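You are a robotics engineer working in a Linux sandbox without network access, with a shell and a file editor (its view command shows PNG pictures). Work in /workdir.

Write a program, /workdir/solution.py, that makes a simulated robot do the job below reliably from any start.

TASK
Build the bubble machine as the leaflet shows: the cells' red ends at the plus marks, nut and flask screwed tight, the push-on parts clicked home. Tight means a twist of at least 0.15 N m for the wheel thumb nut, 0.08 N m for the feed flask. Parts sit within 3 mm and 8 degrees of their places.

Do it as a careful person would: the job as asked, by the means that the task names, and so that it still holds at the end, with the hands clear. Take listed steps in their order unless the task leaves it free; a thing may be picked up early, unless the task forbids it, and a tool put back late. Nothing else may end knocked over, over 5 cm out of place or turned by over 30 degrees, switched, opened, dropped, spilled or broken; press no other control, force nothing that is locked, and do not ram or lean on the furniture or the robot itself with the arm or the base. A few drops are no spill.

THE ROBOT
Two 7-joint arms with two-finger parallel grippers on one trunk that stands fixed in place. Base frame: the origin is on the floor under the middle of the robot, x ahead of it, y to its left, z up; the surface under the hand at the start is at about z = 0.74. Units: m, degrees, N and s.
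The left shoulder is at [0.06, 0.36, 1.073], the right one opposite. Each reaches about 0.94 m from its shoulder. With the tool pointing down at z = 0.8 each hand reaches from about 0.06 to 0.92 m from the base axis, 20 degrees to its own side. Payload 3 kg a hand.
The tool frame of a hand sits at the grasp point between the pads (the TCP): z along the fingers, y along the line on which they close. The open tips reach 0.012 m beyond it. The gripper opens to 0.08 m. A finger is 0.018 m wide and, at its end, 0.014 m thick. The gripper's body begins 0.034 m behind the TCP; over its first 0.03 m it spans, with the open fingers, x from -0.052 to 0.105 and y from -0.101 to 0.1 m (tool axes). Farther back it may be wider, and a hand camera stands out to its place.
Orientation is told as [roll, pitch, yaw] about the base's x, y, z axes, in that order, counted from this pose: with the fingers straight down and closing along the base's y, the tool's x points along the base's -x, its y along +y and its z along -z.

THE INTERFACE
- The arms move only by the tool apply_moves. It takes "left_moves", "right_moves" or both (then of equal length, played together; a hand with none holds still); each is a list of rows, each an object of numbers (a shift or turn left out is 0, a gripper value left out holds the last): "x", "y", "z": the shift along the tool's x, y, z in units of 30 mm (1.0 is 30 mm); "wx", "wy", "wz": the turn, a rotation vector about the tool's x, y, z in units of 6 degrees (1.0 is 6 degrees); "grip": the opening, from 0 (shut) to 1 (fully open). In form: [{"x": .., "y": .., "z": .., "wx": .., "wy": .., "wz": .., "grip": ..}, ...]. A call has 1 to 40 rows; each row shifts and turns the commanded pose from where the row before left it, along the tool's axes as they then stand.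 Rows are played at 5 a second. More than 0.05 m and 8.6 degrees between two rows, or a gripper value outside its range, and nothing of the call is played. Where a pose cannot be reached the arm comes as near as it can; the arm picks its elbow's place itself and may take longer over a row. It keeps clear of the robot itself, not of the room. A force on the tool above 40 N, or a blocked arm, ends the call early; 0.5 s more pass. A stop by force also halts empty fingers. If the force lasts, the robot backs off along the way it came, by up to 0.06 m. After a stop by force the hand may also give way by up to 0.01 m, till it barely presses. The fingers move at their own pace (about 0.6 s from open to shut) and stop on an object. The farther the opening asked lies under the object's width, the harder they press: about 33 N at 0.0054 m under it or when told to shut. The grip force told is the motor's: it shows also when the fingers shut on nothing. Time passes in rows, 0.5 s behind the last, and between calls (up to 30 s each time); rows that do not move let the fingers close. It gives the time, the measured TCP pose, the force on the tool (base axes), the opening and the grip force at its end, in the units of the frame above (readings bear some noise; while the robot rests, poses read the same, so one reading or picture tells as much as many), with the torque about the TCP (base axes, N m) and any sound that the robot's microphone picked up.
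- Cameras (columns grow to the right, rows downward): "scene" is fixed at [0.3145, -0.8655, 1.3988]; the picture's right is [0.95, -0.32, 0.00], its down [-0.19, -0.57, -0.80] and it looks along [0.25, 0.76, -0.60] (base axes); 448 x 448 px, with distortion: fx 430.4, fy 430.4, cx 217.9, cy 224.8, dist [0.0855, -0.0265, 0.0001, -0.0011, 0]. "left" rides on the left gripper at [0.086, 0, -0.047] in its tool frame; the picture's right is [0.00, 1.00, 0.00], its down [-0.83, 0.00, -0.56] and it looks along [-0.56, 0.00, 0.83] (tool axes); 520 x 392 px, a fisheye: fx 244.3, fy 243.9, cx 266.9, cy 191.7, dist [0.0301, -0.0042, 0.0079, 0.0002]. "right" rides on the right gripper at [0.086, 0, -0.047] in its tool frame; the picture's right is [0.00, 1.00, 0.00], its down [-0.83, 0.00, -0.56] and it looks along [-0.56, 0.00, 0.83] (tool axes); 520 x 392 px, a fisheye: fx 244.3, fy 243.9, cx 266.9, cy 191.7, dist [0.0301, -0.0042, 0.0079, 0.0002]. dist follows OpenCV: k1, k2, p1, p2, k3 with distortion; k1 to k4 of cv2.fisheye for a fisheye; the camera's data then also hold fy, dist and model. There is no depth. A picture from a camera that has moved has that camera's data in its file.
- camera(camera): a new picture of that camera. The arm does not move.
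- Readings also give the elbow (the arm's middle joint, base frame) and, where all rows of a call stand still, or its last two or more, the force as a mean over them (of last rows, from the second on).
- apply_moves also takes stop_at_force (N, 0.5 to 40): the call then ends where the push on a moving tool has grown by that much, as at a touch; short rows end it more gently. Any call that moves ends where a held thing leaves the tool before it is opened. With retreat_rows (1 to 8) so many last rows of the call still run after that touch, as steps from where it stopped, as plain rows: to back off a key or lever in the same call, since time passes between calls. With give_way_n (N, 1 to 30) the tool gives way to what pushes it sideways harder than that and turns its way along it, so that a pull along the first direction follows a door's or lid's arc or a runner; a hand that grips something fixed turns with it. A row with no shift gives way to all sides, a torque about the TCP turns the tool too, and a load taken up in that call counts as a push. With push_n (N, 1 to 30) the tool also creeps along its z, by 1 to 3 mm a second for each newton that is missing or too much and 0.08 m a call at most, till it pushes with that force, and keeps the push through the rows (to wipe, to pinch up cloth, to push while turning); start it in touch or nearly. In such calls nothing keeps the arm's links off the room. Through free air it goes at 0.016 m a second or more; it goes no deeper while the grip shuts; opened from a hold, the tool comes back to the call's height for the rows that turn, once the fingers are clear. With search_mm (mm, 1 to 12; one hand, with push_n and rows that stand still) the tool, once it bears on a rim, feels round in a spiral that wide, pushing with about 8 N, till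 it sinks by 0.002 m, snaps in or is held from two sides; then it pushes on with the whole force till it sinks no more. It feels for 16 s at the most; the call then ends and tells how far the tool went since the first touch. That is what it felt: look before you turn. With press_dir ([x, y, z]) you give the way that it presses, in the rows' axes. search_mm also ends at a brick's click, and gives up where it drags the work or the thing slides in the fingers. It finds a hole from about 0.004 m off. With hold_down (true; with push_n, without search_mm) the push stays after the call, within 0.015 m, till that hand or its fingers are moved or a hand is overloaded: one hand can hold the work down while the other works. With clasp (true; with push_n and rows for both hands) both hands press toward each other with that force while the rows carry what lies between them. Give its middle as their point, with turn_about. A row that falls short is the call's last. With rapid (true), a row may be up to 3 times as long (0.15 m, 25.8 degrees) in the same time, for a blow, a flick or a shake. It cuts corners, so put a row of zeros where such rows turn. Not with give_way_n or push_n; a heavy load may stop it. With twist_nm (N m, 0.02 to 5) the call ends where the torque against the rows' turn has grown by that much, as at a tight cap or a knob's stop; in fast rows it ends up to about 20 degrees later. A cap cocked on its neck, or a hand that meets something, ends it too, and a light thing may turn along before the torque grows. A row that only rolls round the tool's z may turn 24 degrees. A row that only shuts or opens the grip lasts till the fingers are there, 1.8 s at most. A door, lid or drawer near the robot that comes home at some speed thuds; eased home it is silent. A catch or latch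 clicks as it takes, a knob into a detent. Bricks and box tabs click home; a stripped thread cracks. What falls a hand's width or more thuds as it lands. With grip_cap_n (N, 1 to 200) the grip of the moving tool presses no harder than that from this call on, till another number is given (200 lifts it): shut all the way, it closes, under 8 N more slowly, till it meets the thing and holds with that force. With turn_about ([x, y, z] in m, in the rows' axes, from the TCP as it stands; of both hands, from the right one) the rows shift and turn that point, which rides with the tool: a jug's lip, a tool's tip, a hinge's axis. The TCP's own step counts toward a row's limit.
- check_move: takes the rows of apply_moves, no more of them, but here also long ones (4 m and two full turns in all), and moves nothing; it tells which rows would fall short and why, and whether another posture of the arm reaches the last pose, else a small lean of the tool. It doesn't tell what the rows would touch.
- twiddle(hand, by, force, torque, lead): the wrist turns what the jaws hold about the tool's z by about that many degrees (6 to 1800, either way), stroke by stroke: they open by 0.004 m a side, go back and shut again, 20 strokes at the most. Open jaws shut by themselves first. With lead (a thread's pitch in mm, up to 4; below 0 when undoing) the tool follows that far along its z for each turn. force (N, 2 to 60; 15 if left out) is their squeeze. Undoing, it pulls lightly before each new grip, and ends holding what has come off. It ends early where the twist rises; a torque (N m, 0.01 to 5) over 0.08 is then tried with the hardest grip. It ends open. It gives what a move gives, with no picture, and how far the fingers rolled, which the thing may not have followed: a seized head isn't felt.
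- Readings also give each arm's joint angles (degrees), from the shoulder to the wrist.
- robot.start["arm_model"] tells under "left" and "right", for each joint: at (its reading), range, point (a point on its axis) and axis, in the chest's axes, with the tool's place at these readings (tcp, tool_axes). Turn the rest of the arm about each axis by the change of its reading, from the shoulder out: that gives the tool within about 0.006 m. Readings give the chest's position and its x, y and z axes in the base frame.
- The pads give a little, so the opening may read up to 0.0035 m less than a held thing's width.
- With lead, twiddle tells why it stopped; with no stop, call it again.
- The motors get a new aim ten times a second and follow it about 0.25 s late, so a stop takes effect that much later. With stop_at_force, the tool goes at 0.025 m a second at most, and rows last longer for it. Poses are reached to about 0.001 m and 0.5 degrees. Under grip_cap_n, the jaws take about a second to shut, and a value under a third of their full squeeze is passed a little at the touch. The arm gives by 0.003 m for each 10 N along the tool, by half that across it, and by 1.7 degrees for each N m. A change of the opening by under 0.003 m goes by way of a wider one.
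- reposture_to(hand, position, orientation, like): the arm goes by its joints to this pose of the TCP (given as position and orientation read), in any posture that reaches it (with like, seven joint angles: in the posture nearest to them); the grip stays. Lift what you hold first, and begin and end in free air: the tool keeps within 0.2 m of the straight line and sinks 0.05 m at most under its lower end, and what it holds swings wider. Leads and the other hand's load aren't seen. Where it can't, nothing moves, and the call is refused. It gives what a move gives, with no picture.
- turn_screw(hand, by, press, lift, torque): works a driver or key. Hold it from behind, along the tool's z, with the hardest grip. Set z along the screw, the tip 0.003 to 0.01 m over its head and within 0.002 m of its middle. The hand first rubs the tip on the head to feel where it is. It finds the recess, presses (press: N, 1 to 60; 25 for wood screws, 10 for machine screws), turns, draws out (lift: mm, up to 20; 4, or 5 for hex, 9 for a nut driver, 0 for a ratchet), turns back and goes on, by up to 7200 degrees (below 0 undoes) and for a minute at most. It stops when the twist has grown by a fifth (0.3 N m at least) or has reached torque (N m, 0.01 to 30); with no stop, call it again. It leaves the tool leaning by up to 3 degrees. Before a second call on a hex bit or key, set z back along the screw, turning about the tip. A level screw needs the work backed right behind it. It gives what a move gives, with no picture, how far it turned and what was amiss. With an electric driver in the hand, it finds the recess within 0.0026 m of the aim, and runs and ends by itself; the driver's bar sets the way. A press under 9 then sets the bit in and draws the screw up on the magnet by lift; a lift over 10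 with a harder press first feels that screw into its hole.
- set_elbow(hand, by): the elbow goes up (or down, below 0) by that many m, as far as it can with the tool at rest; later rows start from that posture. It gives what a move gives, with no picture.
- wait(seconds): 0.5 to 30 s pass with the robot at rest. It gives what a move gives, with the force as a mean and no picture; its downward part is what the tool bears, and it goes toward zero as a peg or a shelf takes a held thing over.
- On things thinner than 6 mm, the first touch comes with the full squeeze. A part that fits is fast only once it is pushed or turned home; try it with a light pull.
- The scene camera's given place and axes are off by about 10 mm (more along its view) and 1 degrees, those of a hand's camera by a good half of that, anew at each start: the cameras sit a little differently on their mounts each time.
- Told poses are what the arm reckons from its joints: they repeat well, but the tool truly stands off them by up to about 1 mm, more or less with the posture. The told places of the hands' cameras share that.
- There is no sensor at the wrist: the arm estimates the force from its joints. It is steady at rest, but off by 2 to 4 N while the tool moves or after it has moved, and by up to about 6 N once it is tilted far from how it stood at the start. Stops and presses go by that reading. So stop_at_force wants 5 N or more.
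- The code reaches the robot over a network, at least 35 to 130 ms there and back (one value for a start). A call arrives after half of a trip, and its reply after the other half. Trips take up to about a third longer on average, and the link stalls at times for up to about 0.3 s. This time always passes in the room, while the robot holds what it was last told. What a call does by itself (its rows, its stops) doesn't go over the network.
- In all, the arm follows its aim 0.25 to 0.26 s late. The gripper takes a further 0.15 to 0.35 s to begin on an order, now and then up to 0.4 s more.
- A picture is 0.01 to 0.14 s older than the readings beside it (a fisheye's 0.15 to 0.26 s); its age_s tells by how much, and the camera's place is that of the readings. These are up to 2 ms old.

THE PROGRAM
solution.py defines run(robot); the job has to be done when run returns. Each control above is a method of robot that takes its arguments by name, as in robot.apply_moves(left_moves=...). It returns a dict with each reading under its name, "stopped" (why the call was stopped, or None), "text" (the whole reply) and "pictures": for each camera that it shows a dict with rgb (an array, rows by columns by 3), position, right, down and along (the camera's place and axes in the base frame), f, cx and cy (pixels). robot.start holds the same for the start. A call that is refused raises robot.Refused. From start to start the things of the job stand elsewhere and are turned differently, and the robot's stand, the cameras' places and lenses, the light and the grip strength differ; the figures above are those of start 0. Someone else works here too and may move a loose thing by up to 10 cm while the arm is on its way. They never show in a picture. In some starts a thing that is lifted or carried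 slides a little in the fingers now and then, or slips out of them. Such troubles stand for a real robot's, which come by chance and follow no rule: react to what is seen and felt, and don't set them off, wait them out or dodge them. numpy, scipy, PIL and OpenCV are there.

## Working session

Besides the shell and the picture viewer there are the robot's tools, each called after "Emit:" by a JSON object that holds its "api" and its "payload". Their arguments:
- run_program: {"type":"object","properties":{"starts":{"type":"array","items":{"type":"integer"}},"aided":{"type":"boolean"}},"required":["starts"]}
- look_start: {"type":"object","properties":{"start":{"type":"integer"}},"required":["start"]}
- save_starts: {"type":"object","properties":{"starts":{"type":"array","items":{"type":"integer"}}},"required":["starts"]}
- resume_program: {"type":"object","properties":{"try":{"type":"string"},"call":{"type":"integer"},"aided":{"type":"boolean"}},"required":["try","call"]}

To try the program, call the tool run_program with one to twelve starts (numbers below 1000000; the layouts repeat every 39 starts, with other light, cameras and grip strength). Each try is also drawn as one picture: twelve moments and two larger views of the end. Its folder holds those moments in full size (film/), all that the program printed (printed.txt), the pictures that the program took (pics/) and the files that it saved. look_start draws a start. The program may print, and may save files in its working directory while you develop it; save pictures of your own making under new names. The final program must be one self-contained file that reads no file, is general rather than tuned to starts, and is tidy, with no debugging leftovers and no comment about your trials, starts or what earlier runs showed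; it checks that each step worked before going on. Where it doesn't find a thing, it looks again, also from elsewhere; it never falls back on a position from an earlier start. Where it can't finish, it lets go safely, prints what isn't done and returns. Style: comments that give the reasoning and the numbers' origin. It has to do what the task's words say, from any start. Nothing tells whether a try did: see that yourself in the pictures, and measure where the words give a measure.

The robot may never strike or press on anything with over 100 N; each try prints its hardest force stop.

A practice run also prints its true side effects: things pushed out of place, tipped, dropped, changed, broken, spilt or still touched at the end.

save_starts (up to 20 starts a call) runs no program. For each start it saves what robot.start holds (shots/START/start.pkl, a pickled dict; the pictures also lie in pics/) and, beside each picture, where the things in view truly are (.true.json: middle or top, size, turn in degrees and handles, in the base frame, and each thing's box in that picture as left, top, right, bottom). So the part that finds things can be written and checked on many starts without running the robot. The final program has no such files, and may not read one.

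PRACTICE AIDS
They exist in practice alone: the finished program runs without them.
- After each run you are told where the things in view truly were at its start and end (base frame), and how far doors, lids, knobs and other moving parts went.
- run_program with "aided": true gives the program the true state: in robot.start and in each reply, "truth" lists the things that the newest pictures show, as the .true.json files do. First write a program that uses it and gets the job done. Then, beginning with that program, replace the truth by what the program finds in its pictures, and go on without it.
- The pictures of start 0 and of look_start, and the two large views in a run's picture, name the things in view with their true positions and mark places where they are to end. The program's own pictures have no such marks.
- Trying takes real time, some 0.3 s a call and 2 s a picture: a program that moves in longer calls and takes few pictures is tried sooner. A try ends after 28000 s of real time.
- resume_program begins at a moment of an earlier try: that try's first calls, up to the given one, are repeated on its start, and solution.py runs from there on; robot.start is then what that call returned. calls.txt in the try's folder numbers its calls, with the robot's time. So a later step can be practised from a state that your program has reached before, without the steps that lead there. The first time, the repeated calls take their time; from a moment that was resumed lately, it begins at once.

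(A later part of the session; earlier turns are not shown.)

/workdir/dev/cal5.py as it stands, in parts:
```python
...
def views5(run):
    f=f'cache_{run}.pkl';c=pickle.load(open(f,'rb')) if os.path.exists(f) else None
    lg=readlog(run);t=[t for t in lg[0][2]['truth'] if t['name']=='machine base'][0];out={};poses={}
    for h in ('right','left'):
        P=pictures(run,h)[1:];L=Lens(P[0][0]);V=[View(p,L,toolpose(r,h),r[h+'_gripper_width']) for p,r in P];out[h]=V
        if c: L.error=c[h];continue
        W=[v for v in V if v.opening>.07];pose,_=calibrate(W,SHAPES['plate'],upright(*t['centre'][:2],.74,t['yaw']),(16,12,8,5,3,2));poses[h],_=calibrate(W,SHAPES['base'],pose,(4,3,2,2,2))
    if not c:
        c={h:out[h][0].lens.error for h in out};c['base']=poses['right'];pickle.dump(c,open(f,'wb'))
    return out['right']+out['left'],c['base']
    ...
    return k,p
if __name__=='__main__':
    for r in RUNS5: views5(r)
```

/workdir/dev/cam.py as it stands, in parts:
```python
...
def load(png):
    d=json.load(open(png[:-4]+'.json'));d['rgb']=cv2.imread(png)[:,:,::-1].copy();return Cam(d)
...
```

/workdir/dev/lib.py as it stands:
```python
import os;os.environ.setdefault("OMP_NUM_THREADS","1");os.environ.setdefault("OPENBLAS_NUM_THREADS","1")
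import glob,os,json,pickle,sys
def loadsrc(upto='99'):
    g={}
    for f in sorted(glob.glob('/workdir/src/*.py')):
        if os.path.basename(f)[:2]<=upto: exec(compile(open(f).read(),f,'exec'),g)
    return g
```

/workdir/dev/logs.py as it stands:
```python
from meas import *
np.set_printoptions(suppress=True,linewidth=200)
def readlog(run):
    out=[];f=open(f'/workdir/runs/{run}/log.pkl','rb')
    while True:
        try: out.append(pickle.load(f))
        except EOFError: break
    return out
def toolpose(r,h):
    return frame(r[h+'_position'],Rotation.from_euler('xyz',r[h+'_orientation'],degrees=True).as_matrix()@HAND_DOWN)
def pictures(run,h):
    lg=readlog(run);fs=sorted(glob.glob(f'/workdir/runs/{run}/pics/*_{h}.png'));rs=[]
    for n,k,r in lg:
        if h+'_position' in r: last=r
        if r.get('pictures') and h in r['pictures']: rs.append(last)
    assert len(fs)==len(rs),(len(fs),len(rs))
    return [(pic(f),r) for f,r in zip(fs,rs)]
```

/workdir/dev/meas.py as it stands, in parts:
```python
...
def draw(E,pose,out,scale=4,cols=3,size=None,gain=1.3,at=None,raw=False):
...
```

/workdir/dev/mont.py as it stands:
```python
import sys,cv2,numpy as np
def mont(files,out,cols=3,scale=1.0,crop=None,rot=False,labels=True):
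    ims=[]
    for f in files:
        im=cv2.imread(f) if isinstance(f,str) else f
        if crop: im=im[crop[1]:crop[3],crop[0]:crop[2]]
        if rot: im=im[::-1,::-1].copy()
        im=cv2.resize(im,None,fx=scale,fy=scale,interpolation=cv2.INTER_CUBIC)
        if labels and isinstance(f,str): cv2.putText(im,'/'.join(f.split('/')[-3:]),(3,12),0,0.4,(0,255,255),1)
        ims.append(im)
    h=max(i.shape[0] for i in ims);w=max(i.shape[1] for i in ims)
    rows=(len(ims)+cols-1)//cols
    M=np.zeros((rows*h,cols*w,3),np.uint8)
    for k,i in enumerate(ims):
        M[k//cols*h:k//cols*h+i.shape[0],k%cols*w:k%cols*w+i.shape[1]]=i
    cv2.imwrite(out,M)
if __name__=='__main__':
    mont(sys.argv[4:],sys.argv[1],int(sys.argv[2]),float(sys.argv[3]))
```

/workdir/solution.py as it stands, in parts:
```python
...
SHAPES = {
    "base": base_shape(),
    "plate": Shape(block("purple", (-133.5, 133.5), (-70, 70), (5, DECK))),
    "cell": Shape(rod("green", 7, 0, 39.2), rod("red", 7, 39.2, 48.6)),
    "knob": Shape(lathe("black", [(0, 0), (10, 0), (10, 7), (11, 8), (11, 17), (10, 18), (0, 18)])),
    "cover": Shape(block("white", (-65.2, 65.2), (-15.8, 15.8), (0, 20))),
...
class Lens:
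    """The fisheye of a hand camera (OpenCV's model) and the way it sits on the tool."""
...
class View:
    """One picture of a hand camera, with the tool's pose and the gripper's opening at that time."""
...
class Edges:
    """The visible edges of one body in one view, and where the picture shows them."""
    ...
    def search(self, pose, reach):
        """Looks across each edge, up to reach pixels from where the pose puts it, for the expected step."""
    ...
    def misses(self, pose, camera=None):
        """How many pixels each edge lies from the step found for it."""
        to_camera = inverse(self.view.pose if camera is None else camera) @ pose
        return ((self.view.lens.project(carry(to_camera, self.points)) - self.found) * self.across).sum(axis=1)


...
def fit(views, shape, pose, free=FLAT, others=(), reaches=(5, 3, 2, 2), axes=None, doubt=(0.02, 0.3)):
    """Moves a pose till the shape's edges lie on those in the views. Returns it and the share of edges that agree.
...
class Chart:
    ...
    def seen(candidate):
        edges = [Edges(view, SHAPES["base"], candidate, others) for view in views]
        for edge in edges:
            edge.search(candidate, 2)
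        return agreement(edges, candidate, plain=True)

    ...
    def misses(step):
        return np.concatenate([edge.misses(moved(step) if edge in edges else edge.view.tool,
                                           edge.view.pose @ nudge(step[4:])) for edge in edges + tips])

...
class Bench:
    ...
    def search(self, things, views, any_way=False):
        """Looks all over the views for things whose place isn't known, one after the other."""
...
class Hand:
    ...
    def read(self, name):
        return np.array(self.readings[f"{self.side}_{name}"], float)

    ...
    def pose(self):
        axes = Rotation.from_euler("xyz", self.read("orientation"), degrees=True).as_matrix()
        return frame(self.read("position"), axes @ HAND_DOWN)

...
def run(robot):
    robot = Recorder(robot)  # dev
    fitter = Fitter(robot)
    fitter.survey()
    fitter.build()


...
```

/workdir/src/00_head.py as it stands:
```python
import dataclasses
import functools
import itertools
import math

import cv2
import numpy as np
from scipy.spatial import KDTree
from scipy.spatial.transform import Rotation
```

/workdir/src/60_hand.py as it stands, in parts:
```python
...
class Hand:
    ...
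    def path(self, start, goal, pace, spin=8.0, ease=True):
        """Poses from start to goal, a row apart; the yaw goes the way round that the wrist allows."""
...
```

Emit:
{"api": "run_program", "payload": {"starts": [9,33], "aided": true}}

```text
start 9: the program crashed; ended at 749 s after 431 calls; force stops 0; side effects: none; picture: runs/007_start9/film.png
truly, at the start (base frame, m): machine base middle [0.5, -0.091, 0.792], turned -89.0 degrees; battery cell middle [0.36, 0.086, 0.752], turned 1.0 degrees; battery cell middle [0.527, 0.134, 0.747], turned 78.0 degrees; wheel gearbox middle [0.528, 0.324, 0.785], turned 117.0 degrees; drip dish middle [0.595, 0.169, 0.753], turned -127.0 degrees; foam wick middle [0.577, 0.098, 0.766], turned 34.0 degrees; bubble wand middle [0.376, -0.173, 0.747], turned 57.0 degrees; bubble wand middle [0.409, -0.311, 0.747], turned -88.0 degrees; bubble wand middle [0.534, -0.542, 0.747], turned 0.0 degrees; bubble wand middle [0.375, -0.414, 0.747], turned -86.0 degrees; bubble wand middle [0.342, -0.323, 0.747], turned -85.0 degrees; bubble wand middle [0.544, -0.455, 0.747], turned -143.0 degrees; wheel hub middle [0.719, -0.202, 0.749], turned 101.0 degrees; battery cover middle [0.377, -0.035, 0.75], turned -98.0 degrees; speed knob middle [0.617, -0.225, 0.749], turned -129.0 degrees; fan motor middle [0.387, 0.228, 0.759], turned -114.0 degrees
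truly, at the end (base frame, m): machine base middle [0.501, -0.091, 0.792], turned -88.0 degrees; battery cell middle [0.527, 0.134, 0.747], turned 78.0 degrees; wheel gearbox middle [0.525, -0.078, 0.805], turned 90.0 degrees; drip dish middle [0.528, -0.154, 0.773], turned -67.0 degrees; foam wick middle [0.528, -0.154, 0.79], turned -2.0 degrees; bubble wand middle [0.522, -0.02, 0.828], turned 94.0 degrees; bubble wand middle [0.477, -0.111, 0.828], turned -146.0 degrees; bubble wand middle [0.574, -0.046, 0.828], turned 34.0 degrees; bubble wand middle [0.578, -0.105, 0.828], turned -26.0 degrees; bubble wand middle [0.473, -0.053, 0.828], turned 154.0 degrees; bubble wand middle [0.53, -0.137, 0.828], turned -86.0 degrees; wheel hub middle [0.526, -0.079, 0.827], turned 154.0 degrees; battery cover middle [0.458, -0.08, 0.771], turned -88.0 degrees; speed knob middle [0.455, 0.017, 0.769], turned -52.0 degrees; fan middle [0.524, -0.004, 0.798], turned -17.0 degrees; air duct middle [0.523, -0.004, 0.788], turned -108.0 degrees
Traceback (most recent call last):
  File "solution.py", line 1358, in run
    fitter.build()
    ~~~~~~~~~~~~^^
  File "solution.py", line 1351, in build
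    self.mount(errand, seat)
    ~~~~~~~~~~^^^^^^^^^^^^^^
  File "solution.py", line 1306, in mount
    hold = self.take(errand)
  File "solution.py", line 1286, in take
    self.go(hand, tool @ frame((0, 0, min(-0.045, above - 0.03))), opening=errand.take.opening * MM)
    ~~~~~~~^^^^^^^^^^^^^^^^^^^^^^^^^^^^^^^^^^^^^^^^^^^^^^^^^^^^^^^^^^^^^^^^^^^^^^^^^^^^^^^^^^^^^^^^^
  File "solution.py", line 1212, in go
    raise Trouble(f"the {hand.side} hand didn't get there: {reply['stopped']}")
<run_path>.Trouble: the right hand didn't get there: None

start 33: the program ran to its end; ended at 785 s after 431 calls; force stops 0; side effects: none; picture: runs/007_start33/film.png
truly, at the start (base frame, m): machine base middle [0.525, -0.083, 0.792], turned -85.0 degrees; battery cell middle [0.509, 0.156, 0.747], turned 114.0 degrees; battery cell middle [0.561, 0.106, 0.747], turned -16.0 degrees; wheel gearbox middle [0.336, 0.011, 0.785], turned 91.0 degrees; drip dish middle [0.453, 0.209, 0.753], turned 38.0 degrees; foam wick middle [0.37, 0.224, 0.766], turned -64.0 degrees; bubble wand middle [0.371, -0.186, 0.747], turned 93.0 degrees; bubble wand middle [0.434, -0.454, 0.747], turned 73.0 degrees; bubble wand middle [0.525, -0.275, 0.747], turned -119.0 degrees; bubble wand middle [0.433, -0.346, 0.747], turned -112.0 degrees; bubble wand middle [0.716, -0.457, 0.747], turned 57.0 degrees; bubble wand middle [0.53, -0.437, 0.747], turned -179.0 degrees; wheel hub middle [0.673, -0.301, 0.749], turned -160.0 degrees; battery cover middle [0.392, -0.036, 0.75], turned -82.0 degrees; speed knob middle [0.356, -0.308, 0.749], turned 30.0 degrees; fan motor middle [0.74, 0.172, 0.759], turned 44.0 degrees
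truly, at the end (base frame, m): machine base middle [0.525, -0.082, 0.792], turned -85.0 degrees; battery cell middle [0.509, 0.156, 0.747], turned 114.0 degrees; wheel gearbox middle [0.549, -0.069, 0.805], turned 94.0 degrees; drip dish middle [0.555, -0.144, 0.773], turned 26.0 degrees; foam wick middle [0.555, -0.144, 0.79], turned -121.0 degrees; bubble wand middle [0.498, -0.04, 0.828], turned 150.0 degrees; bubble wand middle [0.549, -0.011, 0.828], turned 90.0 degrees; bubble wand middle [0.525, -0.275, 0.747], turned -119.0 degrees; bubble wand middle [0.652, -0.166, 0.743], turned -121.0 degrees; bubble wand middle [0.599, -0.041, 0.828], turned 30.0 degrees; bubble wand middle [0.599, -0.099, 0.828], turned -30.0 degrees; wheel hub middle [0.548, -0.07, 0.827], turned -150.0 degrees; battery cover middle [0.481, -0.075, 0.77], turned -85.0 degrees; speed knob middle [0.473, 0.023, 0.769], turned 109.0 degrees; fan middle [0.543, 0.006, 0.798], turned -13.0 degrees; air duct middle [0.542, 0.006, 0.788], turned 154.0 degrees
```

```bash
cd /workdir && cut -c1-330 runs/007_start9/notes.txt | head -150
```

```text
 16 calibrated right 0.85 [500.5 -90.7 740.1] -88.55 [-0.7 -3.7 8.2 -3.1 10.9 -6.7]
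 41 calibrated left 0.82 [500.5 -90.9 740.2] -88.43 [5.0 0.4 9.0 0.7 -5.4 1.1]
 53 survey hub 0.87 cover 0.87 rack 0.82 stand 0.85 duct 0.80 dish 0.89 nut 0.86 gearbox 0.71 wick 0.88 flask 0.70 fan 0.86 wand 0.91 wand 0.91 wand 0.87 wand 0.89 wand 0.93 wand 0.72 cell 0.76 cell 0.75 arm 0.85 knob 0.76 motor 0.69
 53 cell right 1.67 1.50 36 28 [0.36 0.09 0.76]
 57   hover 0.75 [0.93 0.46 0.00] 0.53
 59   grip 12.90 [20.0] [0.3 1.4 1.9] [-0.9 -0.2 1.3]
 61   hold 0.22 [-1.2 1.3 1.7 -4.1 -2.4 56.9]
 65   hold 0.27 [-1.1 1.3 1.8 -4.1 -3.5 68.0]
 65   base 0.68 [0.3 -0.2 0.3 -0.2 0.3 -1.6]
 66   at [0.7 1.0 21.6] 0.39
 67   at [-0.5 -0.1 17.2] 0.39
 68   at [-0.1 0.0 14.4] 0.42
 69   down [0.5 -0.5 12.6] [-1.9 -1.6 -0.2] stopped in row 4 (right hand): the force on the tool changed by as much as was asked; the commanded pose now lies on the row's line, as far along as the tool got
 70   push 10 [1.1 -1.2 8.4] [-1.3 -5.9 7.2] 
 71   push 20 [-1.3 -0.8 -0.2] [-9.1 -8.2 17.3] 
 72   push 30 [-1.3 -0.3 -2.4] [-11.2 -7.2 28.4] 
 76   base 0.69 [-1.1 0.2 -0.0 -0.2 0.4 0.0]
 76   seated 0.79 [0.0 0.0 1.6]
 76 cell no errand
 76 knob right 0.84 1.50 44 36 [0.62 -0.22 0.76]
 79   hover 0.84 [0.10 0.07 0.00] 0.18
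 81   grip 21.50 [19.9] [-0.44 -0.53 0.90] [-0.7 -1.7 -1.1]
 83   hold 0.56 [-1.5 0.3 0.7 -4.0 -0.9 -2.8]
 87   hold 0.71 [-1.4 0.3 0.6 -4.4 -3.5 -2.8]
 87   base 0.71 [1.1 0.2 -0.2 -0.3 0.1 1.1]
 88   at [-0.6 0.1 21.6] 0.29
 89   at [0.1 -0.7 17.0] 0.30
 90   at [-0.1 -0.3 13.6] 0.29
 91   down [-0.4 0.7 10.6] [-1.3 -1.0 -1.3] stopped in row 4 (right hand): the force on the tool changed by as much as was asked; the commanded pose now lies on the row's line, as far along as the tool got
 92   push 10 [-0.53 0.99 1.03] [-5.6 -2.8 8.7] heard: snap
 93   push 20 [-0.43 1.09 0.93] [-8.6 -6.0 19.9] 
 94   push 30 [-0.4 1.4 -2.6] [-11.4 -8.7 28.6] 
 98   base 0.81 [-0.1 -0.4 0.0 -0.3 0.2 -0.7]
 98   seated 0.83 [0.00 0.00 1.13]
 98 cover right 1.76 3.53 53.60 45.60 [0.38 -0.03 0.76]
101   hover 0.91 [0.84 -0.37 0.00] 0.03
103   grip 31.60 [20.3] [0.49 -0.00 -0.40] [-1.20 0.60 -0.50]
105   hold 0.79 [-0.0 0.3 -0.6 1.6 -10.4 5.0]
109   hold 0.80 [0.0 0.2 -0.8 1.5 -10.8 4.8]
109   base 0.92 [-0.3 0.4 0.3 -0.0 0.5 0.8]
110   at [-0.2 -0.1 22.4] 0.35
111   at [0.4 0.7 18.6] 0.32
112   at [0.0 -0.9 15.6] 0.40
113   down [-0.47 -0.06 0.97] [-0.70 -0.20 -0.60] heard: snap | stopped in row 8 (right hand): the force on the tool changed by as much as was asked; the commanded pose now lies on the row's line, as far along as the tool got
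114   push 10 [-0.47 -0.06 0.97] [-4.9 -3.1 9.5] 
115   push 20 [-0.47 -0.06 0.87] [-7.5 -5.4 20.0] 
116   push 30 [-0.2 0.4 -2.6] [-12.9 -6.3 30.7] 
120   base 0.92 [-0.3 0.2 -0.1 -0.3 0.3 -0.2]
120   seated 0.82 [0.0 0.0 2.8]
120 gearbox left 0.27 0.29 40 32 [0.53 0.32 0.80]
124   hover 0.76 [0.01 0.57 0.00] 0.79
126   grip 17.20 [19.8] [-1.01 0.04 -0.80] [1.20 -0.60 0.90]
128   hold 0.52 [-0.1 0.6 -0.9 -4.0 -0.1 -25.4]
132   hold 0.78 [-0.5 0.2 -1.0 -5.4 -0.3 -8.3]
132   base 0.90 [-0.1 -1.6 -1.1 -0.2 -0.5 -1.1]
133   at [-1.7 0.0 20.8] 0.16
134   at [0.1 -0.6 17.1] 0.24
135   at [-0.2 0.4 14.4] 0.24
136   down [0.4 0.0 1.3] [1.2 -1.4 0.2] stopped in row 8 (left hand): the force on the tool changed by as much as was asked; the commanded pose now lies on the row's line, as far along as the tool got
137   push 10 [0.61 -0.27 1.20] [-0.7 0.4 9.9] 
138   push 20 [0.71 -0.37 1.10] [-0.2 0.2 18.1] 
139   push 30 [0.91 -0.97 -0.70] [-1.2 4.9 29.0] 
143   base 0.92 [0.2 0.2 -0.3 -0.2 -0.4 1.5]
143   seated 0.88 [0.0 0.0 1.9]
143 motor left 0.27 0.62 46 38 [0.39 0.23 0.77]
146   hover 0.59 [-0.60 0.61 0.00] 0.03
148   grip 23.00 [20.4] [0.25 0.75 -1.20] [0.50 0.00 -0.50]
150   hold 0.59 [-0.3 -0.2 -1.2 3.0 6.4 -1.4]
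154   hold 0.60 [-0.3 -0.1 -1.3 2.6 8.2 -1.0]
154   base 0.93 [-0.4 0.5 0.9 -0.0 0.1 -0.8]
155   at [0.4 0.9 20.6] 0.19
156   at [0.3 -0.6 16.3] 0.19
157   at [-0.4 -0.0 13.9] 0.17
158   down [-0.12 0.07 0.92] [2.2 -0.1 -4.0] heard: snap | stopped in row 7 (left hand): the force on the tool changed by as much as was asked; the commanded pose now lies on the row's line, as far along as the tool got
159   push 10 [-0.12 0.07 0.82] [-0.4 3.6 9.3] 
160   push 20 [-0.12 0.07 0.82] [-2.3 6.1 18.1] 
161   push 30 [-0.2 -0.2 -1.4] [-4.3 8.6 29.5] 
165   base 0.91 [-0.1 -0.0 0.1 -0.0 -0.1 0.8]
165   seated 0.57 [0.0 0.0 2.3]
165 fan left 0.27 0.47 37.80 29.80 [0.44 0.35 0.77]
168   hover 0.90 [-0.50 0.41 0.00] 0.39
170   grip 15.20 [20.4] [1.2 0.4 0.0] [0.40 -0.60 0.40]
172   hold 0.59 [0.8 -0.6 0.0 -2.1 -0.2 34.2]
176   hold 0.85 [0.5 -0.3 0.1 -1.9 0.7 21.1]
176   base 0.78 [0.5 -0.4 -0.3 0.0 -0.4 -0.7]
177   at [-0.1 0.0 21.7] 0.16
178   at [0.2 0.4 16.8] 0.16
179   at [-0.2 0.0 14.3] 0.16
180   down [-0.41 -0.69 -0.22] [1.9 -1.8 4.3] heard: snap
181   push 10 [-0.11 -0.99 -0.32] [1.5 -1.5 9.1] 
182   push 20 [0.1 -1.3 -0.5] [-0.2 1.1 18.9] 
183   push 30 [0.4 -1.6 -3.8] [0.2 1.8 29.7] 
187   base 0.83 [0.3 -0.1 -0.5 -0.2 -0.6 0.4]
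187   seated 0.85 [0.00 0.00 0.27]
187 dish right 1.48 1.39 74 66 [0.60 0.17 0.76]
191   hover 0.87 [0.32 0.88 0.00] 1.44
193   grip 51.10 [20.1] [-2.5 0.7 0.2] [-1.00 0.20 -0.40]
195   hold 0.40 [-1.9 -2.4 0.2 -0.5 0.7 2.1]
199   hold 0.40 [-2.3 -2.3 0.2 -1.3 0.2 2.3]
199   base 0.73 [-0.6 1.4 1.0 0.1 -0.4 0.4]
200   at [-1.3 0.3 15.2] 0.19
201   at [0.1 0.3 10.5] 0.19
202   at [0.1 0.0 7.7] 0.19
203   down [0.1 1.6 1.0] [0.3 1.5 -1.0] stopped in row 5 (right hand): the force on the tool changed by as much as was asked; the commanded pose now lies on the row's line, as far along as the tool got
204   push 10 [0.4 1.5 0.7] [-2.3 3.2 10.3] 
205   push 20 [0.9 1.2 -0.1] [-4.7 1.8 18.5] 
206   push 30 [1.2 0.9 -4.5] [-5.1 -1.4 24.7] 
210   base 0.90 [0.5 0.1 0.8 0.1 0.3 -1.0]
210   seated 0.49 [0.00 0.00 -1.15]
210 duct left 0.43 1.77 78.60 70.60 [0.71 0.18 0.79]
214   hover 0.73 [-1.7 1.9 0.0] 0.23
216   grip 56.20 [19.8] [0.73 -0.47 -0.80] [1.8 -0.1 1.1]
218   hold 0.72 [-0.7 -0.5 -0.6 -1.0 -0.4 -6.3]
222   hold 0.84 [-0.6 -0.2 -0.4 -1.7 2.6 -6.1]
222   base 0.87 [-0.6 -1.4 -1.5 0.1 -0.6 1.2]
223   at [0.9 -0.2 15.9] 0.29
224   at [-0.4 0.4 12.0] 0.36
225   at [-0.4 0.4 8.7] 0.37
226   down [0.2 -0.4 1.5] [-1.00 -0.80 0.20] heard: snap | stopped in row 6 (left hand): the force on the tool changed by as much as was asked; the commanded pose now lies on the row's line, as far along as the tool got
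227   push 10 [0.2 -0.5 1.5] [-2.2 1.6 9.0] 
228   push 20 [0.2 -0.5 1.5] [-3.8 5.3 20.0] 
229   push 30 [0.4 -1.1 -1.8] [-2.5 3.6 23.3] 
233   base 0.88 [0.3 -0.1 -0.3 -0.2 -0.2 -1.4]
233   seated 0.81 [0.0 0.0 1.8]
233 wick right 0.59 0.70 48 40 [0.58 0.10 0.79]
237   hover 0.90 [-0.04 0.39 0.00] 0.03
239   grip 25.70 [6.5] [1.8 0.4 0.6] [-1.8 -1.2 0.6]
241   hold 0.23 [-2.7 1.6 0.5 -3.0 -1.1 1.7]
245   hold 0.55 [-3.0 1.1 0.5 -1.5 0.1 1.8]
245   base 0.82 [-0.8 1.2 0.9 -0.9 0.0 0.3]
246   at [0.9 0.6 19.6] 0.33
247   at [0.3 -0.2 16.2] 0.24
248   at [-0.2 0.9 13.1] 0.33
249   down [0.4 -0.2 1.8] [-1.00 -0.90 0.40] stopped in row 8 (right hand): the force on the tool changed by as much as was asked; the commanded pose now lies on the row's line, as far along as the tool got
250   push 10 [0.8 -0.0 -1.5] [-2.2 -0.1 7.3] 
251   push 20 [0.8 -0.3 -12.5] [-5.7 -1.8 16.6] 
252   push 30 [1.0 0.1 -12.7] [-10.0 -4.0 29.7] 
256   base 0.79 [0.1 -0.0 -0.0 -0.5 0.4 -0.5]
256   seated 0.24 [0.0 0.0 1.3]
256 hub right 0.52 1.76 43.60 35.60 [0.72 -0.20 0.76]
259   hover 0.93 [-1.6 0.9 0.0] 0.02
261   grip 21.50 [20.0] [0.05 0.55 -0.60] [-1.8 -1.0 0.8]
263   hold 0.58 [0.2 -0.2 -0.7 1.7 4.4 7.8]
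267   hold 0.53 [0.5 -0.1 -0.9 0.3 5.6 6.3]
267   base 0.95 [1.0 -0.2 -0.1 0.1 0.1 1.2]
268   at [0.2 0.0 43.4] 0.10
269   at [0.2 0.0 39.5] 0.14
270   at [0.2 -0.2 36.1] 0.14
271   down [-0.2 0.2 2.4] [-2.0 -0.2 0.5] stopped in row 16 (right hand): the force on the tool changed by as much as was asked; the commanded pose now lies on the row's line, as far along as the tool got
272   push 10 [0.1 0.2 2.3] [-2.9 -0.9 10.7] 
```

View /workdir/runs/007_start9/film.png

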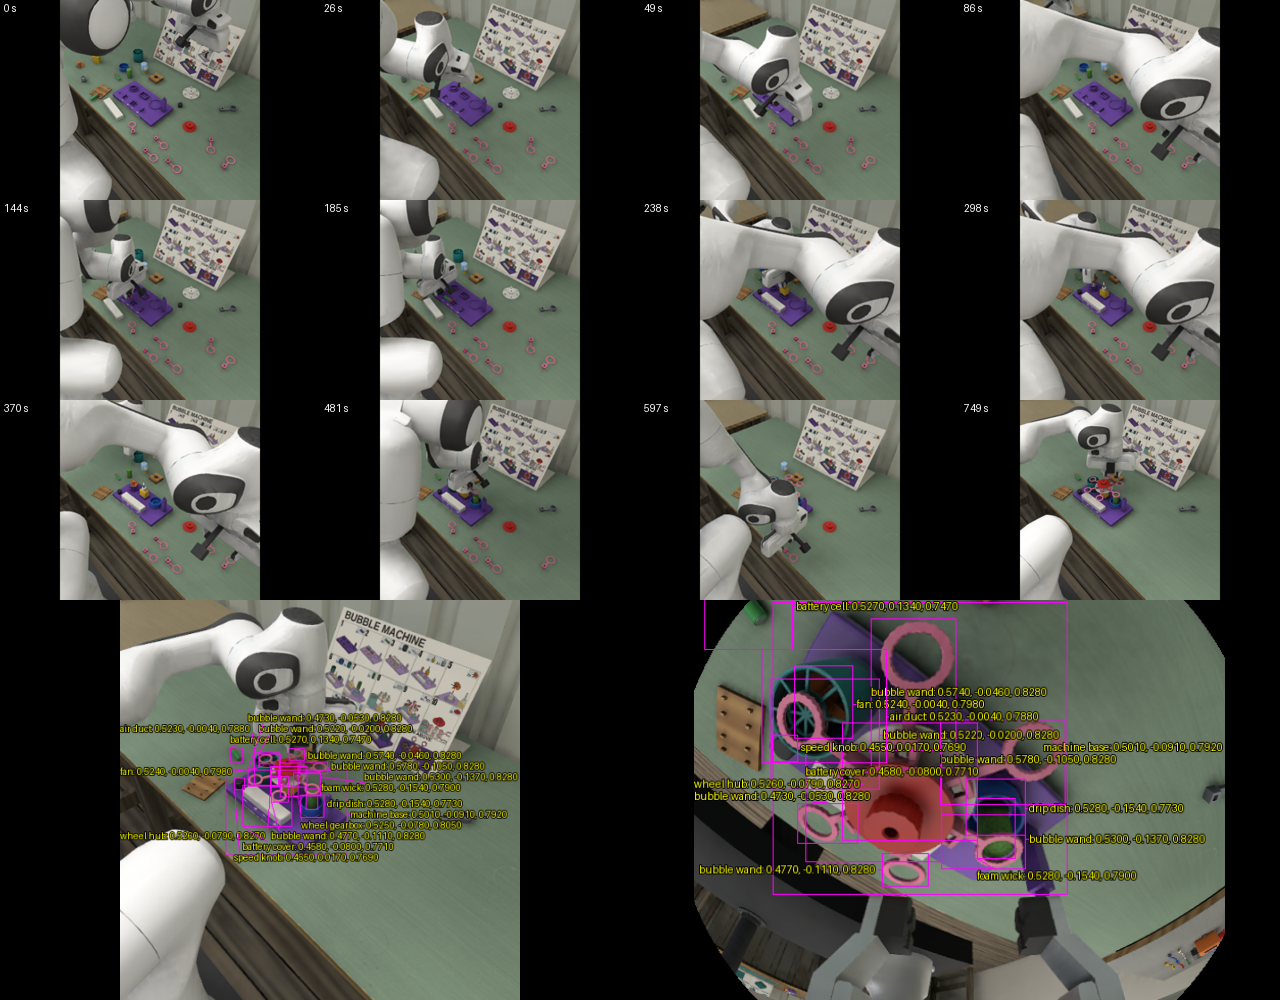

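```bash
cd /workdir && sed 's/stopped in row.*/STOP/' runs/007_start9/notes.txt | cut -c1-400 | tail -n +151 | grep -v '   at \|base 0' | awk 'NR<30 || /twiddle|nut|down/'; echo; sed 's/stopped in row.*/STOP/' runs/007_start33/notes.txt | cut -c1-400 | grep -v '   at \|base 0\|push 30\|seated\|hover' | awk '!/hold/ || /wand/'
```

```text
273   push 20 [0.8 0.5 1.6] [-4.8 -2.2 18.7] 
274   push 30 [0.94 1.11 0.27] [-6.4 -2.8 29.2] 
278   seated 0.77 [0.0 0.0 2.6]
278 wand right 0.32 3.08 35.80 27.80 [0.56 -0.44 0.75]
281   hover 0.86 [0.06 -0.62 0.00] 0.10
283   grip 13.70 [20.0] [-1.10 0.42 -1.10] [-1.7 -1.2 0.0]
285   hold 0.44 [-0.5 -1.1 -1.3 6.8 -3.6 5.9]
289   hold 0.57 [-0.4 -0.8 -1.3 6.5 -3.7 -0.8]
293   down [0.54 -0.14 -0.01] [-1.6 -0.9 4.9] 
294   push 10 [0.94 0.16 -0.81] [-1.0 -1.0 9.2] 
295   push 20 [1.5 -0.0 -1.5] [-3.3 -4.2 19.6] 
296   push 30 [1.8 -0.1 -1.7] [-5.8 -5.4 29.8] 
300   seated 0.55 [0.0 0.0 1.8]
300 wand right 0.51 5.34 35.80 18.80 [0.37 -0.39 0.75]
303   hover 0.86 [-0.03 -0.64 0.00] 0.14
305   grip 13.70 [19.9] [-0.31 0.05 -0.10] [-2.2 -1.4 -0.6]
307   hold 0.55 [-0.1 -0.0 -0.2 1.9 -1.1 -12.9]
311   hold 0.60 [-0.1 -0.0 -0.3 2.1 -0.4 -12.0]
315   down [0.12 0.22 -0.81] [-2.7 -0.7 5.2] 
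316   push 10 [1.4 0.4 -1.5] [-2.1 -1.7 9.2] 
317   push 20 [3.7 0.0 -4.1] [0.6 -2.3 19.3] 
318   push 30 [4.9 0.1 -4.6] [1.2 -3.5 29.1] 
322   seated 0.15 [0.0 0.0 1.5]
322 wand right 0.27 5.11 35.80 18.80 [0.51 -0.54 0.75]
325   hover 0.92 [0.81 -0.33 0.00] 0.04
327   grip 13.70 [20.2] [2.4 0.0 0.6] [-1.9 -0.8 -0.2]
329   hold 0.87 [0.9 -0.1 0.6 -5.2 -0.2 -1.7]
333   hold 0.61 [1.0 0.0 0.5 -5.4 0.7 6.4]
337   down [1.4 0.2 11.3] [-2.0 -0.2 1.1] STOP
359   down [0.05 0.77 -0.26] [-1.6 -1.0 1.8] STOP
381   down [0.14 -0.14 0.24] [-2.3 -0.3 2.0] STOP
403   down [0.11 -0.69 0.41] [-2.1 -1.3 0.4] STOP
410 nut right 0.34 1.14 49 41 [0.56 -0.33 0.76]
425   down [0.4 0.1 7.8] [-2.4 -1.2 -0.1] STOP
426   twiddle [-0.7 -0.6 4.8] [-1.4 -0.9 0.3] fingers rolled: 1100.0 | strokes: 7

 16 calibrated right 0.84 [524.5 -82.9 739.9] -85.09 [-5.9 2.1 3.0 4.2 14.6 -6.2]
 41 calibrated left 0.82 [524.7 -82.4 739.8] -84.81 [0.4 3.8 -15.4 -1.9 5.3 -5.0]
 53 survey hub 0.78 cover 0.86 rack 0.87 stand 0.79 duct 0.83 dish 0.85 nut 0.95 gearbox 0.70 wick 0.85 flask 0.76 fan 0.84 wand 0.83 wand 0.88 wand 0.88 wand 0.87 wand 0.88 wand 0.90 cell 0.87 cell 0.78 arm 0.62 knob 0.76 motor 0.69
 53 cell left 1.26 1.51 36 28 [0.56 0.11 0.75]
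 58   grip 12.90 [26.0] [-0.05 0.20 -0.38] [-2.2 -0.3 1.2]
 68   down [-0.3 0.1 2.2] [-1.8 -1.4 -0.8] STOP
 69   push 10 [-0.2 -0.0 1.9] [-2.7 1.0 9.2] 
 70   push 20 [0.31 -0.42 0.38] [-4.9 4.1 19.2] 
 75 cell no errand
 75 knob right 0.35 1.50 44 36 [0.36 -0.31 0.76]
 81   grip 21.00 [29.7] [0.63 0.95 0.60] [0.40 -0.30 0.40]
 91   down [-0.38 0.20 1.14] [0.2 -0.1 1.4] heard: snap | STOP
 92   push 10 [-0.38 0.20 1.14] [-4.4 -2.7 11.4] 
 93   push 20 [-0.28 0.30 1.04] [-6.9 -6.0 21.2] 
 98 cover right 1.07 3.53 53.60 45.60 [0.39 -0.04 0.76]
103   grip 31.40 [28.8] [-0.39 0.31 0.20] [0.00 0.20 1.20]
109   base 1.00 [-1.5 0.2 -0.3 -0.2 0.2 -4.4]
113   down [-0.1 -0.8 12.9] [-0.6 -1.4 -1.1] STOP
114   push 10 [0.2 -0.9 3.4] [-2.6 -4.1 2.7] 
115   push 20 [-0.3 -1.4 1.9] [-6.7 -8.5 18.5] heard: snap
120 gearbox right 0.28 0.27 40 32 [0.34 0.01 0.80]
125   grip 17.00 [25.3] [0.02 0.70 -0.20] [0.00 0.40 0.70]
135   down [0.28 0.39 1.09] [1.00 -1.20 0.90] STOP
136   push 10 [0.18 0.39 0.99] [-0.8 -1.1 9.4] 
137   push 20 [0.68 0.69 0.79] [-3.5 -3.1 20.7] 
142 motor left 0.36 0.62 46 38 [0.74 0.17 0.77]
148   grip 22.90 [27.6] [0.19 0.17 0.10] [-1.9 -1.3 -1.7]
158   down [-0.53 -0.03 0.52] [-0.20 0.40 -0.30] heard: snap | STOP
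159   push 10 [-0.53 -0.03 0.52] [-3.4 3.0 8.9] 
160   push 20 [-0.43 -0.03 0.52] [-7.5 6.0 20.2] 
165 fan left 0.33 0.47 37.80 29.80 [0.47 0.34 0.77]
170   grip 15.00 [25.1] [0.57 -0.15 0.10] [-1.7 -0.7 -0.4]
180   down [0.5 -0.5 10.2] [-1.0 1.4 -0.2] STOP
181   push 10 [0.22 -0.59 0.02] [-1.3 0.5 8.0] heard: snap
182   push 20 [0.32 -0.69 -0.08] [-5.8 3.5 19.9] 
187 dish right 0.60 1.40 74 66 [0.45 0.21 0.76]
193   grip 51.00 [28.9] [-0.8 -0.4 -2.5] [-0.10 -0.80 0.30]
203   down [0.60 0.41 1.11] [-0.30 0.00 0.50] STOP
204   push 10 [0.80 0.41 0.81] [-2.1 0.5 9.6] 
205   push 20 [1.00 0.71 0.61] [-4.7 -0.6 19.3] 
210 duct left 0.27 1.77 78.60 70.60 [0.64 0.36 0.79]
216   grip 56.80 [28.8] [-0.81 -0.86 0.30] [0.20 -0.70 -0.10]
226   down [0.12 -0.11 0.82] [-0.90 0.10 0.30] heard: snap | STOP
227   push 10 [0.12 -0.11 0.82] [-2.1 1.4 10.9] 
228   push 20 [0.22 -0.11 0.82] [-5.0 3.9 19.1] 
233 wick right 0.39 0.70 48 40 [0.37 0.22 0.79]
239   grip 25.60 [7.6] [0.80 -0.21 0.80] [-0.70 -0.80 0.80]
249   down [1.0 -0.7 1.4] [-0.30 -0.10 0.90] STOP
250   push 10 [0.70 -0.02 0.98] [-0.3 -0.6 9.8] 
251   push 20 [0.8 0.5 -8.4] [-0.4 0.2 9.8] 
256 hub right 0.32 1.76 43.60 35.60 [0.67 -0.30 0.76]
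261   grip 21.10 [28.8] [0.18 0.15 0.50] [-0.60 -1.10 0.30]
271   down [0.4 0.7 2.2] [-0.30 -0.10 -0.60] STOP
272   push 10 [0.6 0.5 2.2] [-2.2 0.6 8.8] 
273   push 20 [1.4 0.6 2.0] [-4.6 -0.5 18.4] 
278 wand right 0.31 3.08 35.80 27.80 [0.44 -0.32 0.75]
283   grip 13.80 [30.8] [-1.5 0.1 0.2] [0.50 -0.50 0.90]
293   down [0.8 0.2 12.0] [-1.3 -1.4 2.6] STOP
294   push 10 [1.3 -0.1 10.9] [-1.0 -2.3 8.8] 
295   push 20 [2.4 -0.7 9.5] [-1.4 -5.3 19.0] 
300 wand right 0.41 5.39 35.80 18.80 [0.55 -0.44 0.75]
305   grip 13.80 [31.3] [0.38 -0.28 -0.50] [-0.40 -1.10 1.20]
315   down [0.62 0.99 0.05] [0.1 -0.2 1.6] STOP
316   push 10 [1.4 0.6 -1.1] [0.6 0.8 10.7] 
317   push 20 [2.9 0.6 -2.9] [3.3 0.0 19.6] 
322 wand right 0.29 5.11 35.80 18.80 [0.70 -0.48 0.75]
327   grip 13.80 [30.9] [-1.9 -0.4 -0.3] [-0.20 0.30 0.20]
337   down [-0.0 -0.2 10.4] [0.20 -0.50 0.60] STOP
338   push 10 [0.68 -0.19 0.05] [1.5 -0.4 9.8] 
339   push 20 [2.0 -0.3 -2.0] [2.5 -0.2 18.1] 
344 wand right 0.39 5.09 35.80 18.80 [0.43 -0.48 0.75]
349   grip 13.60 [30.1] [1.5 -0.8 0.9] [0.30 -0.80 -0.10]
359   down [-0.0 0.6 11.0] [-0.10 -0.30 -0.40] STOP
360   push 10 [0.06 0.59 -0.30] [-0.6 0.4 9.4] 
361   push 20 [0.9 1.1 -1.6] [-1.2 0.5 18.6] 
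366 wand left 0.52 5.20 35.80 18.80 [0.37 -0.21 0.75]
372   grip 13.80 [30.6] [1.5 0.2 -0.9] [-0.10 0.00 1.00]
382   down [0.76 0.08 0.97] [-0.1 -0.3 2.0] STOP
383   push 10 [0.46 -0.42 0.17] [-3.3 2.2 9.5] 
384   push 20 [0.1 -0.5 -1.5] [-7.5 3.6 20.0] 
389 wand no errand
389 nut right 0.27 1.15 49 41 [0.55 -0.54 0.76]
395   grip 26.60 [28.3] [0.28 0.21 -0.10] [-0.30 -0.30 0.50]
405   down [0.0 0.1 16.6] [-1.00 -0.30 -0.20] STOP
406   twiddle [1.1 0.6 14.9] [0.00 -0.40 0.60] fingers rolled: 340.0 | strokes: 3 | stopped: the grip shut on nothing
410 arm no errand
410 flask left 0.39 0.35 56 48 [0.68 0.08 0.79]
416   grip 32.90 [27.5] [0.50 -0.47 0.53] [-3.1 0.4 -1.5]
426   down [-0.0 0.3 -2.6] [-0.5 -1.4 0.3] 
427   twiddle [-2.0 1.3 -2.5] [-0.8 -0.4 -2.0] fingers rolled: 1070.0 | strokes: 7
```

```bash
cd /workdir/dev && cat > replay.py <<'EOF'
"""replay.py run [run...]: runs the run's own solution.py against its log, and keeps every fit in fits.pkl"""
from lib import *
import numpy as np,cv2
cv2.setNumThreads(1)
def readlog(run):
    out=[];f=open(f'/workdir/runs/{run}/log.pkl','rb')
    while True:
        try: out.append(pickle.load(f))
        except EOFError: break
    return out
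class End(BaseException): pass
class Replay:
    class Refused(Exception): pass
    def __init__(s,run):
        s.run=run;s.log=readlog(run);s.n=0;s.start=s.reply(0)
    def reply(s,n):
        r=dict(s.log[n][2])
        if r.get('pictures'):
            r['pictures']={c:dict(p,rgb=cv2.imread(f'/workdir/runs/{s.run}/pics/{n:03d}_{c}.png')[:,:,::-1].copy(),n=n) for c,p in r['pictures'].items()}
        return r
    def __getattr__(s,name):
        def call(**kw):
            s.n+=1
            if s.n>=len(s.log) or s.log[s.n][0]!=name: raise End(f'{s.n} {name}')
            return s.reply(s.n)
        return call
def replay(run):
    g={};exec(compile(open(f'/workdir/runs/{run}/solution.py').read(),'solution.py','exec'),g)
    R=Replay(run);g['Recorder']=lambda r:r;g['note']=lambda *a:None;out=[];fit=g['fit'];init=g['View'].__init__
    def vinit(s,p,*a): init(s,p,*a);s.n=p['n'];s.side=[c for c in R.log[s.n][2]['pictures'] if R.log[s.n][2]['pictures'][c]['position']==p['position']][0]
    g['View'].__init__=vinit;names={id(v):k for k,v in g['SHAPES'].items()}
    def myfit(views,shape,pose,*a,**k):
        r=fit(views,shape,pose,*a,**k);others=k.get('others',a[1] if len(a)>1 else ())
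        out.append(dict(n=R.n,by=sys._getframe(1).f_code.co_name,views=[(v.n,v.side,v.tool,v.opening,v.lens.error) for v in views],kind=names[id(shape)],pose=pose,result=r,others=[(names[id(s)],p) for s,p in others]));return r
    g['fit']=myfit
    try: g['run'](R)
    except BaseException as e: print('ended',R.n,repr(e))
    pickle.dump(out,open(f'/workdir/runs/{run}/fits.pkl','wb'))
if __name__=='__main__':
    for r in sys.argv[1:]: replay(r)
EOF
cat > fits.py <<'EOF'
from cal5 import *
def getview(run,n,side,tool,opening,error):
    p=pic(f'/workdir/runs/{run}/pics/{n:03d}_{side}.png');L=Lens(p);L.error=error;v=View(p,L,tool,opening);v.n=n;return v
def fits(run,by=None,kind=None):
    for f in pickle.load(open(f'/workdir/runs/{run}/fits.pkl','rb')):
        if (by is None or f['by'] in by) and (kind is None or f['kind'] in kind):
            f['V']=[getview(run,*v) for v in f['views']];f['O']=[(SHAPES[k],p) for k,p in f['others']];yield f
def overlay(v,kind,pose,others,text='',scale=2.6,**k):
    e=Edges(v,SHAPES[kind],pose,others);e.search(pose,2);e.trust=e.trust*(abs(e.misses(pose))<1)
    ims=draw([e],pose,None,scale=scale,**k)
    for im in ims: cv2.putText(im,text,(3,14),0,.5,(255,255,0),1)
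    return ims
EOF
(python replay.py 007_start9 & python replay.py 007_start33; wait); cat > g1.py <<'EOF'
from fits import *
ims=[];seen=set()
for f in list(fits(sys.argv[1],['sense_hold']))[int(sys.argv[2])::2]:
    if f['kind'] in seen: continue
    seen.add(f['kind']);ims+=overlay(f['V'][0],f['kind'],f['result'][0],f['O'],f"{f['n']} {f['kind']} {f['result'][1]:.2f}",gain=1.5)
mont(ims,'../v/a.png',4)
EOF
python g1.py 007_start9 1
```

```text
ended 0 ValueError('The truth value of an array with more than one element is ambiguous. Use a.any() or a.all()')
ended 0 ValueError('The truth value of an array with more than one element is ambiguous. Use a.any() or a.all()')Traceback (most recent call last):
  File "/workdir/dev/g1.py", line 6, in <module>
    mont(ims,'../v/a.png',4)
    ~~~~^^^^^^^^^^^^^^^^^^^^
  File "/workdir/dev/mont.py", line 11, in mont
    h=max(i.shape[0] for i in ims);w=max(i.shape[1] for i in ims)
ValueError: max() iterable argument is empty
```

View /workdir/v/a.png

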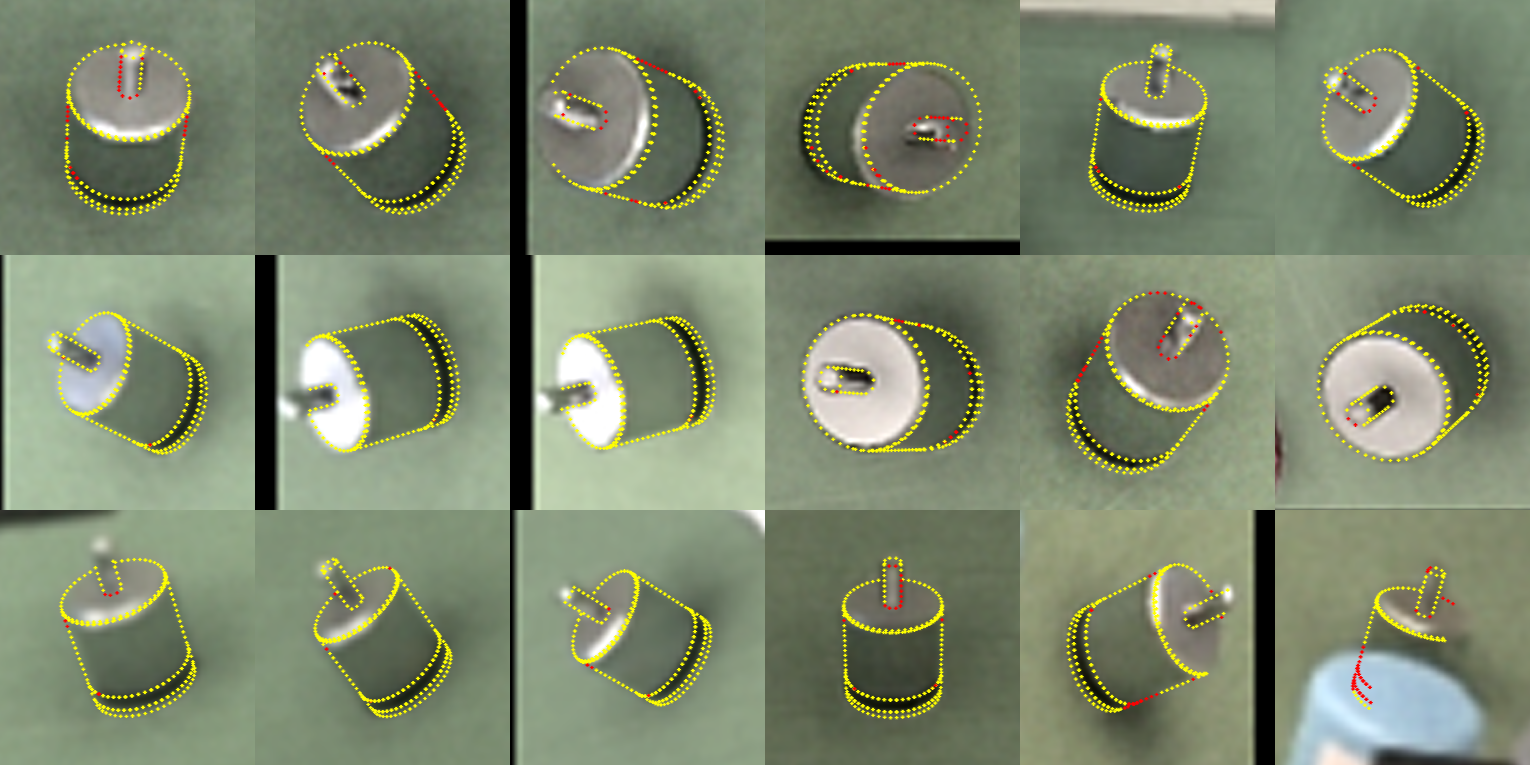

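```bash
cd /workdir/dev && sed -i "s/,n=n) for c,p/,n=n,side=c) for c,p/; s/s.side=\[c for.*$/s.side=p['side']/" replay.py && (python replay.py 007_start9 & python replay.py 007_start33; wait); python g1.py 007_start9 1
```

```text
ended 4 TypeError("'NoneType' object is not subscriptable")
ended 4 TypeError("'NoneType' object is not subscriptable")[ WARN:0@0.530] global loadsave.cpp:275 findDecoder imread_('/workdir/runs/007_start9/pics/004_right.png'): can't open/read file: check file path/integrity
[ WARN:0@0.636] global loadsave.cpp:275 findDecoder imread_('/workdir/runs/007_start33/pics/004_right.png'): can't open/read file: check file path/integrity
Traceback (most recent call last):
  File "/workdir/dev/g1.py", line 6, in <module>
    mont(ims,'../v/a.png',4)
    ~~~~^^^^^^^^^^^^^^^^^^^^
  File "/workdir/dev/mont.py", line 11, in mont
    h=max(i.shape[0] for i in ims);w=max(i.shape[1] for i in ims)
ValueError: max() iterable argument is empty
```

```bash
cd /workdir && ls runs/007_start9/pics | grep png | head -30 | tr '\n' ' '; head -30 runs/007_start9/calls.txt | cut -c1-150; tail -12 runs/007_start9/calls.txt | cut -c1-300
```

```text
000_left.png 000_right.png 000_scene.png 005_right.png 009_right.png 013_right.png 017_right.png 020_right.png 025_right.png 028_right.png 032_right.png 035_right.png 041_left.png 045_left.png 049_left.png 052_left.png 056_left.png 059_left.png 063_left.png 067_left.png 073_right.png 077_right.png 082_right.png 094_right.png 098_right.png 102_right.png 107_right.png 119_right.png 122_right.png 127_right.png 1 3.6 s apply_moves
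2 6.3 s apply_moves
3 7.4 s wait
4 7.6 s camera
5 14.8 s apply_moves
6 16.0 s wait
7 16.1 s camera
8 19.8 s apply_moves
9 20.9 s wait
10 21.0 s camera
11 25.3 s apply_moves
12 26.4 s wait
13 26.6 s camera
14 30.2 s apply_moves
15 31.4 s wait
16 31.5 s camera
17 36.4 s apply_moves
18 37.5 s wait
19 37.6 s camera
20 40.1 s apply_moves
21 41.3 s wait
22 41.4 s camera
23 44.1 s apply_moves
24 45.2 s wait
25 45.4 s camera
26 47.9 s apply_moves
27 49.0 s wait
28 49.1 s camera
29 52.8 s apply_moves
30 59.3 s apply_moves
420 673.8 s wait
421 674.0 s camera
422 675.1 s apply_moves
423 675.9 s apply_moves
424 676.8 s apply_moves
425 678.6 s apply_moves
426 742.4 s twiddle
427 743.8 s apply_moves
428 745.5 s apply_moves
429 746.6 s wait
430 746.8 s camera
431 749.1 s apply_moves
```

```bash
cd /workdir/dev && python - <<'EOF'
s=open('replay.py').read()
s=s.replace("class End(",'''import functools
@functools.cache
def picfiles(run):
    out={};lg=readlog(run)
    for c in ('left','right','scene'):
        out.update(zip([(n,c) for n,l in enumerate(lg) if c in (l[2].get('pictures') or {})],sorted(glob.glob(f'/workdir/runs/{run}/pics/*_{c}.png'),key=lambda f:int(os.path.basename(f).split('_')[0]))))
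    return out
class End(''').replace("f'/workdir/runs/{s.run}/pics/{n:03d}_{c}.png'","picfiles(s.run)[n,c]")
open('replay.py','w').write(s)
s=open('fits.py').read()
s=s.replace("f'/workdir/runs/{run}/pics/{n:03d}_{side}.png'","picfiles(run)[n,side]").replace("def getview","from replay import picfiles\ndef getview")
open('fits.py','w').write(s)
EOF
(python replay.py 007_start9 & python replay.py 007_start33; wait); python g1.py 007_start9 1
```

```text
ended 431 Trouble("the right hand didn't get there: None")
```

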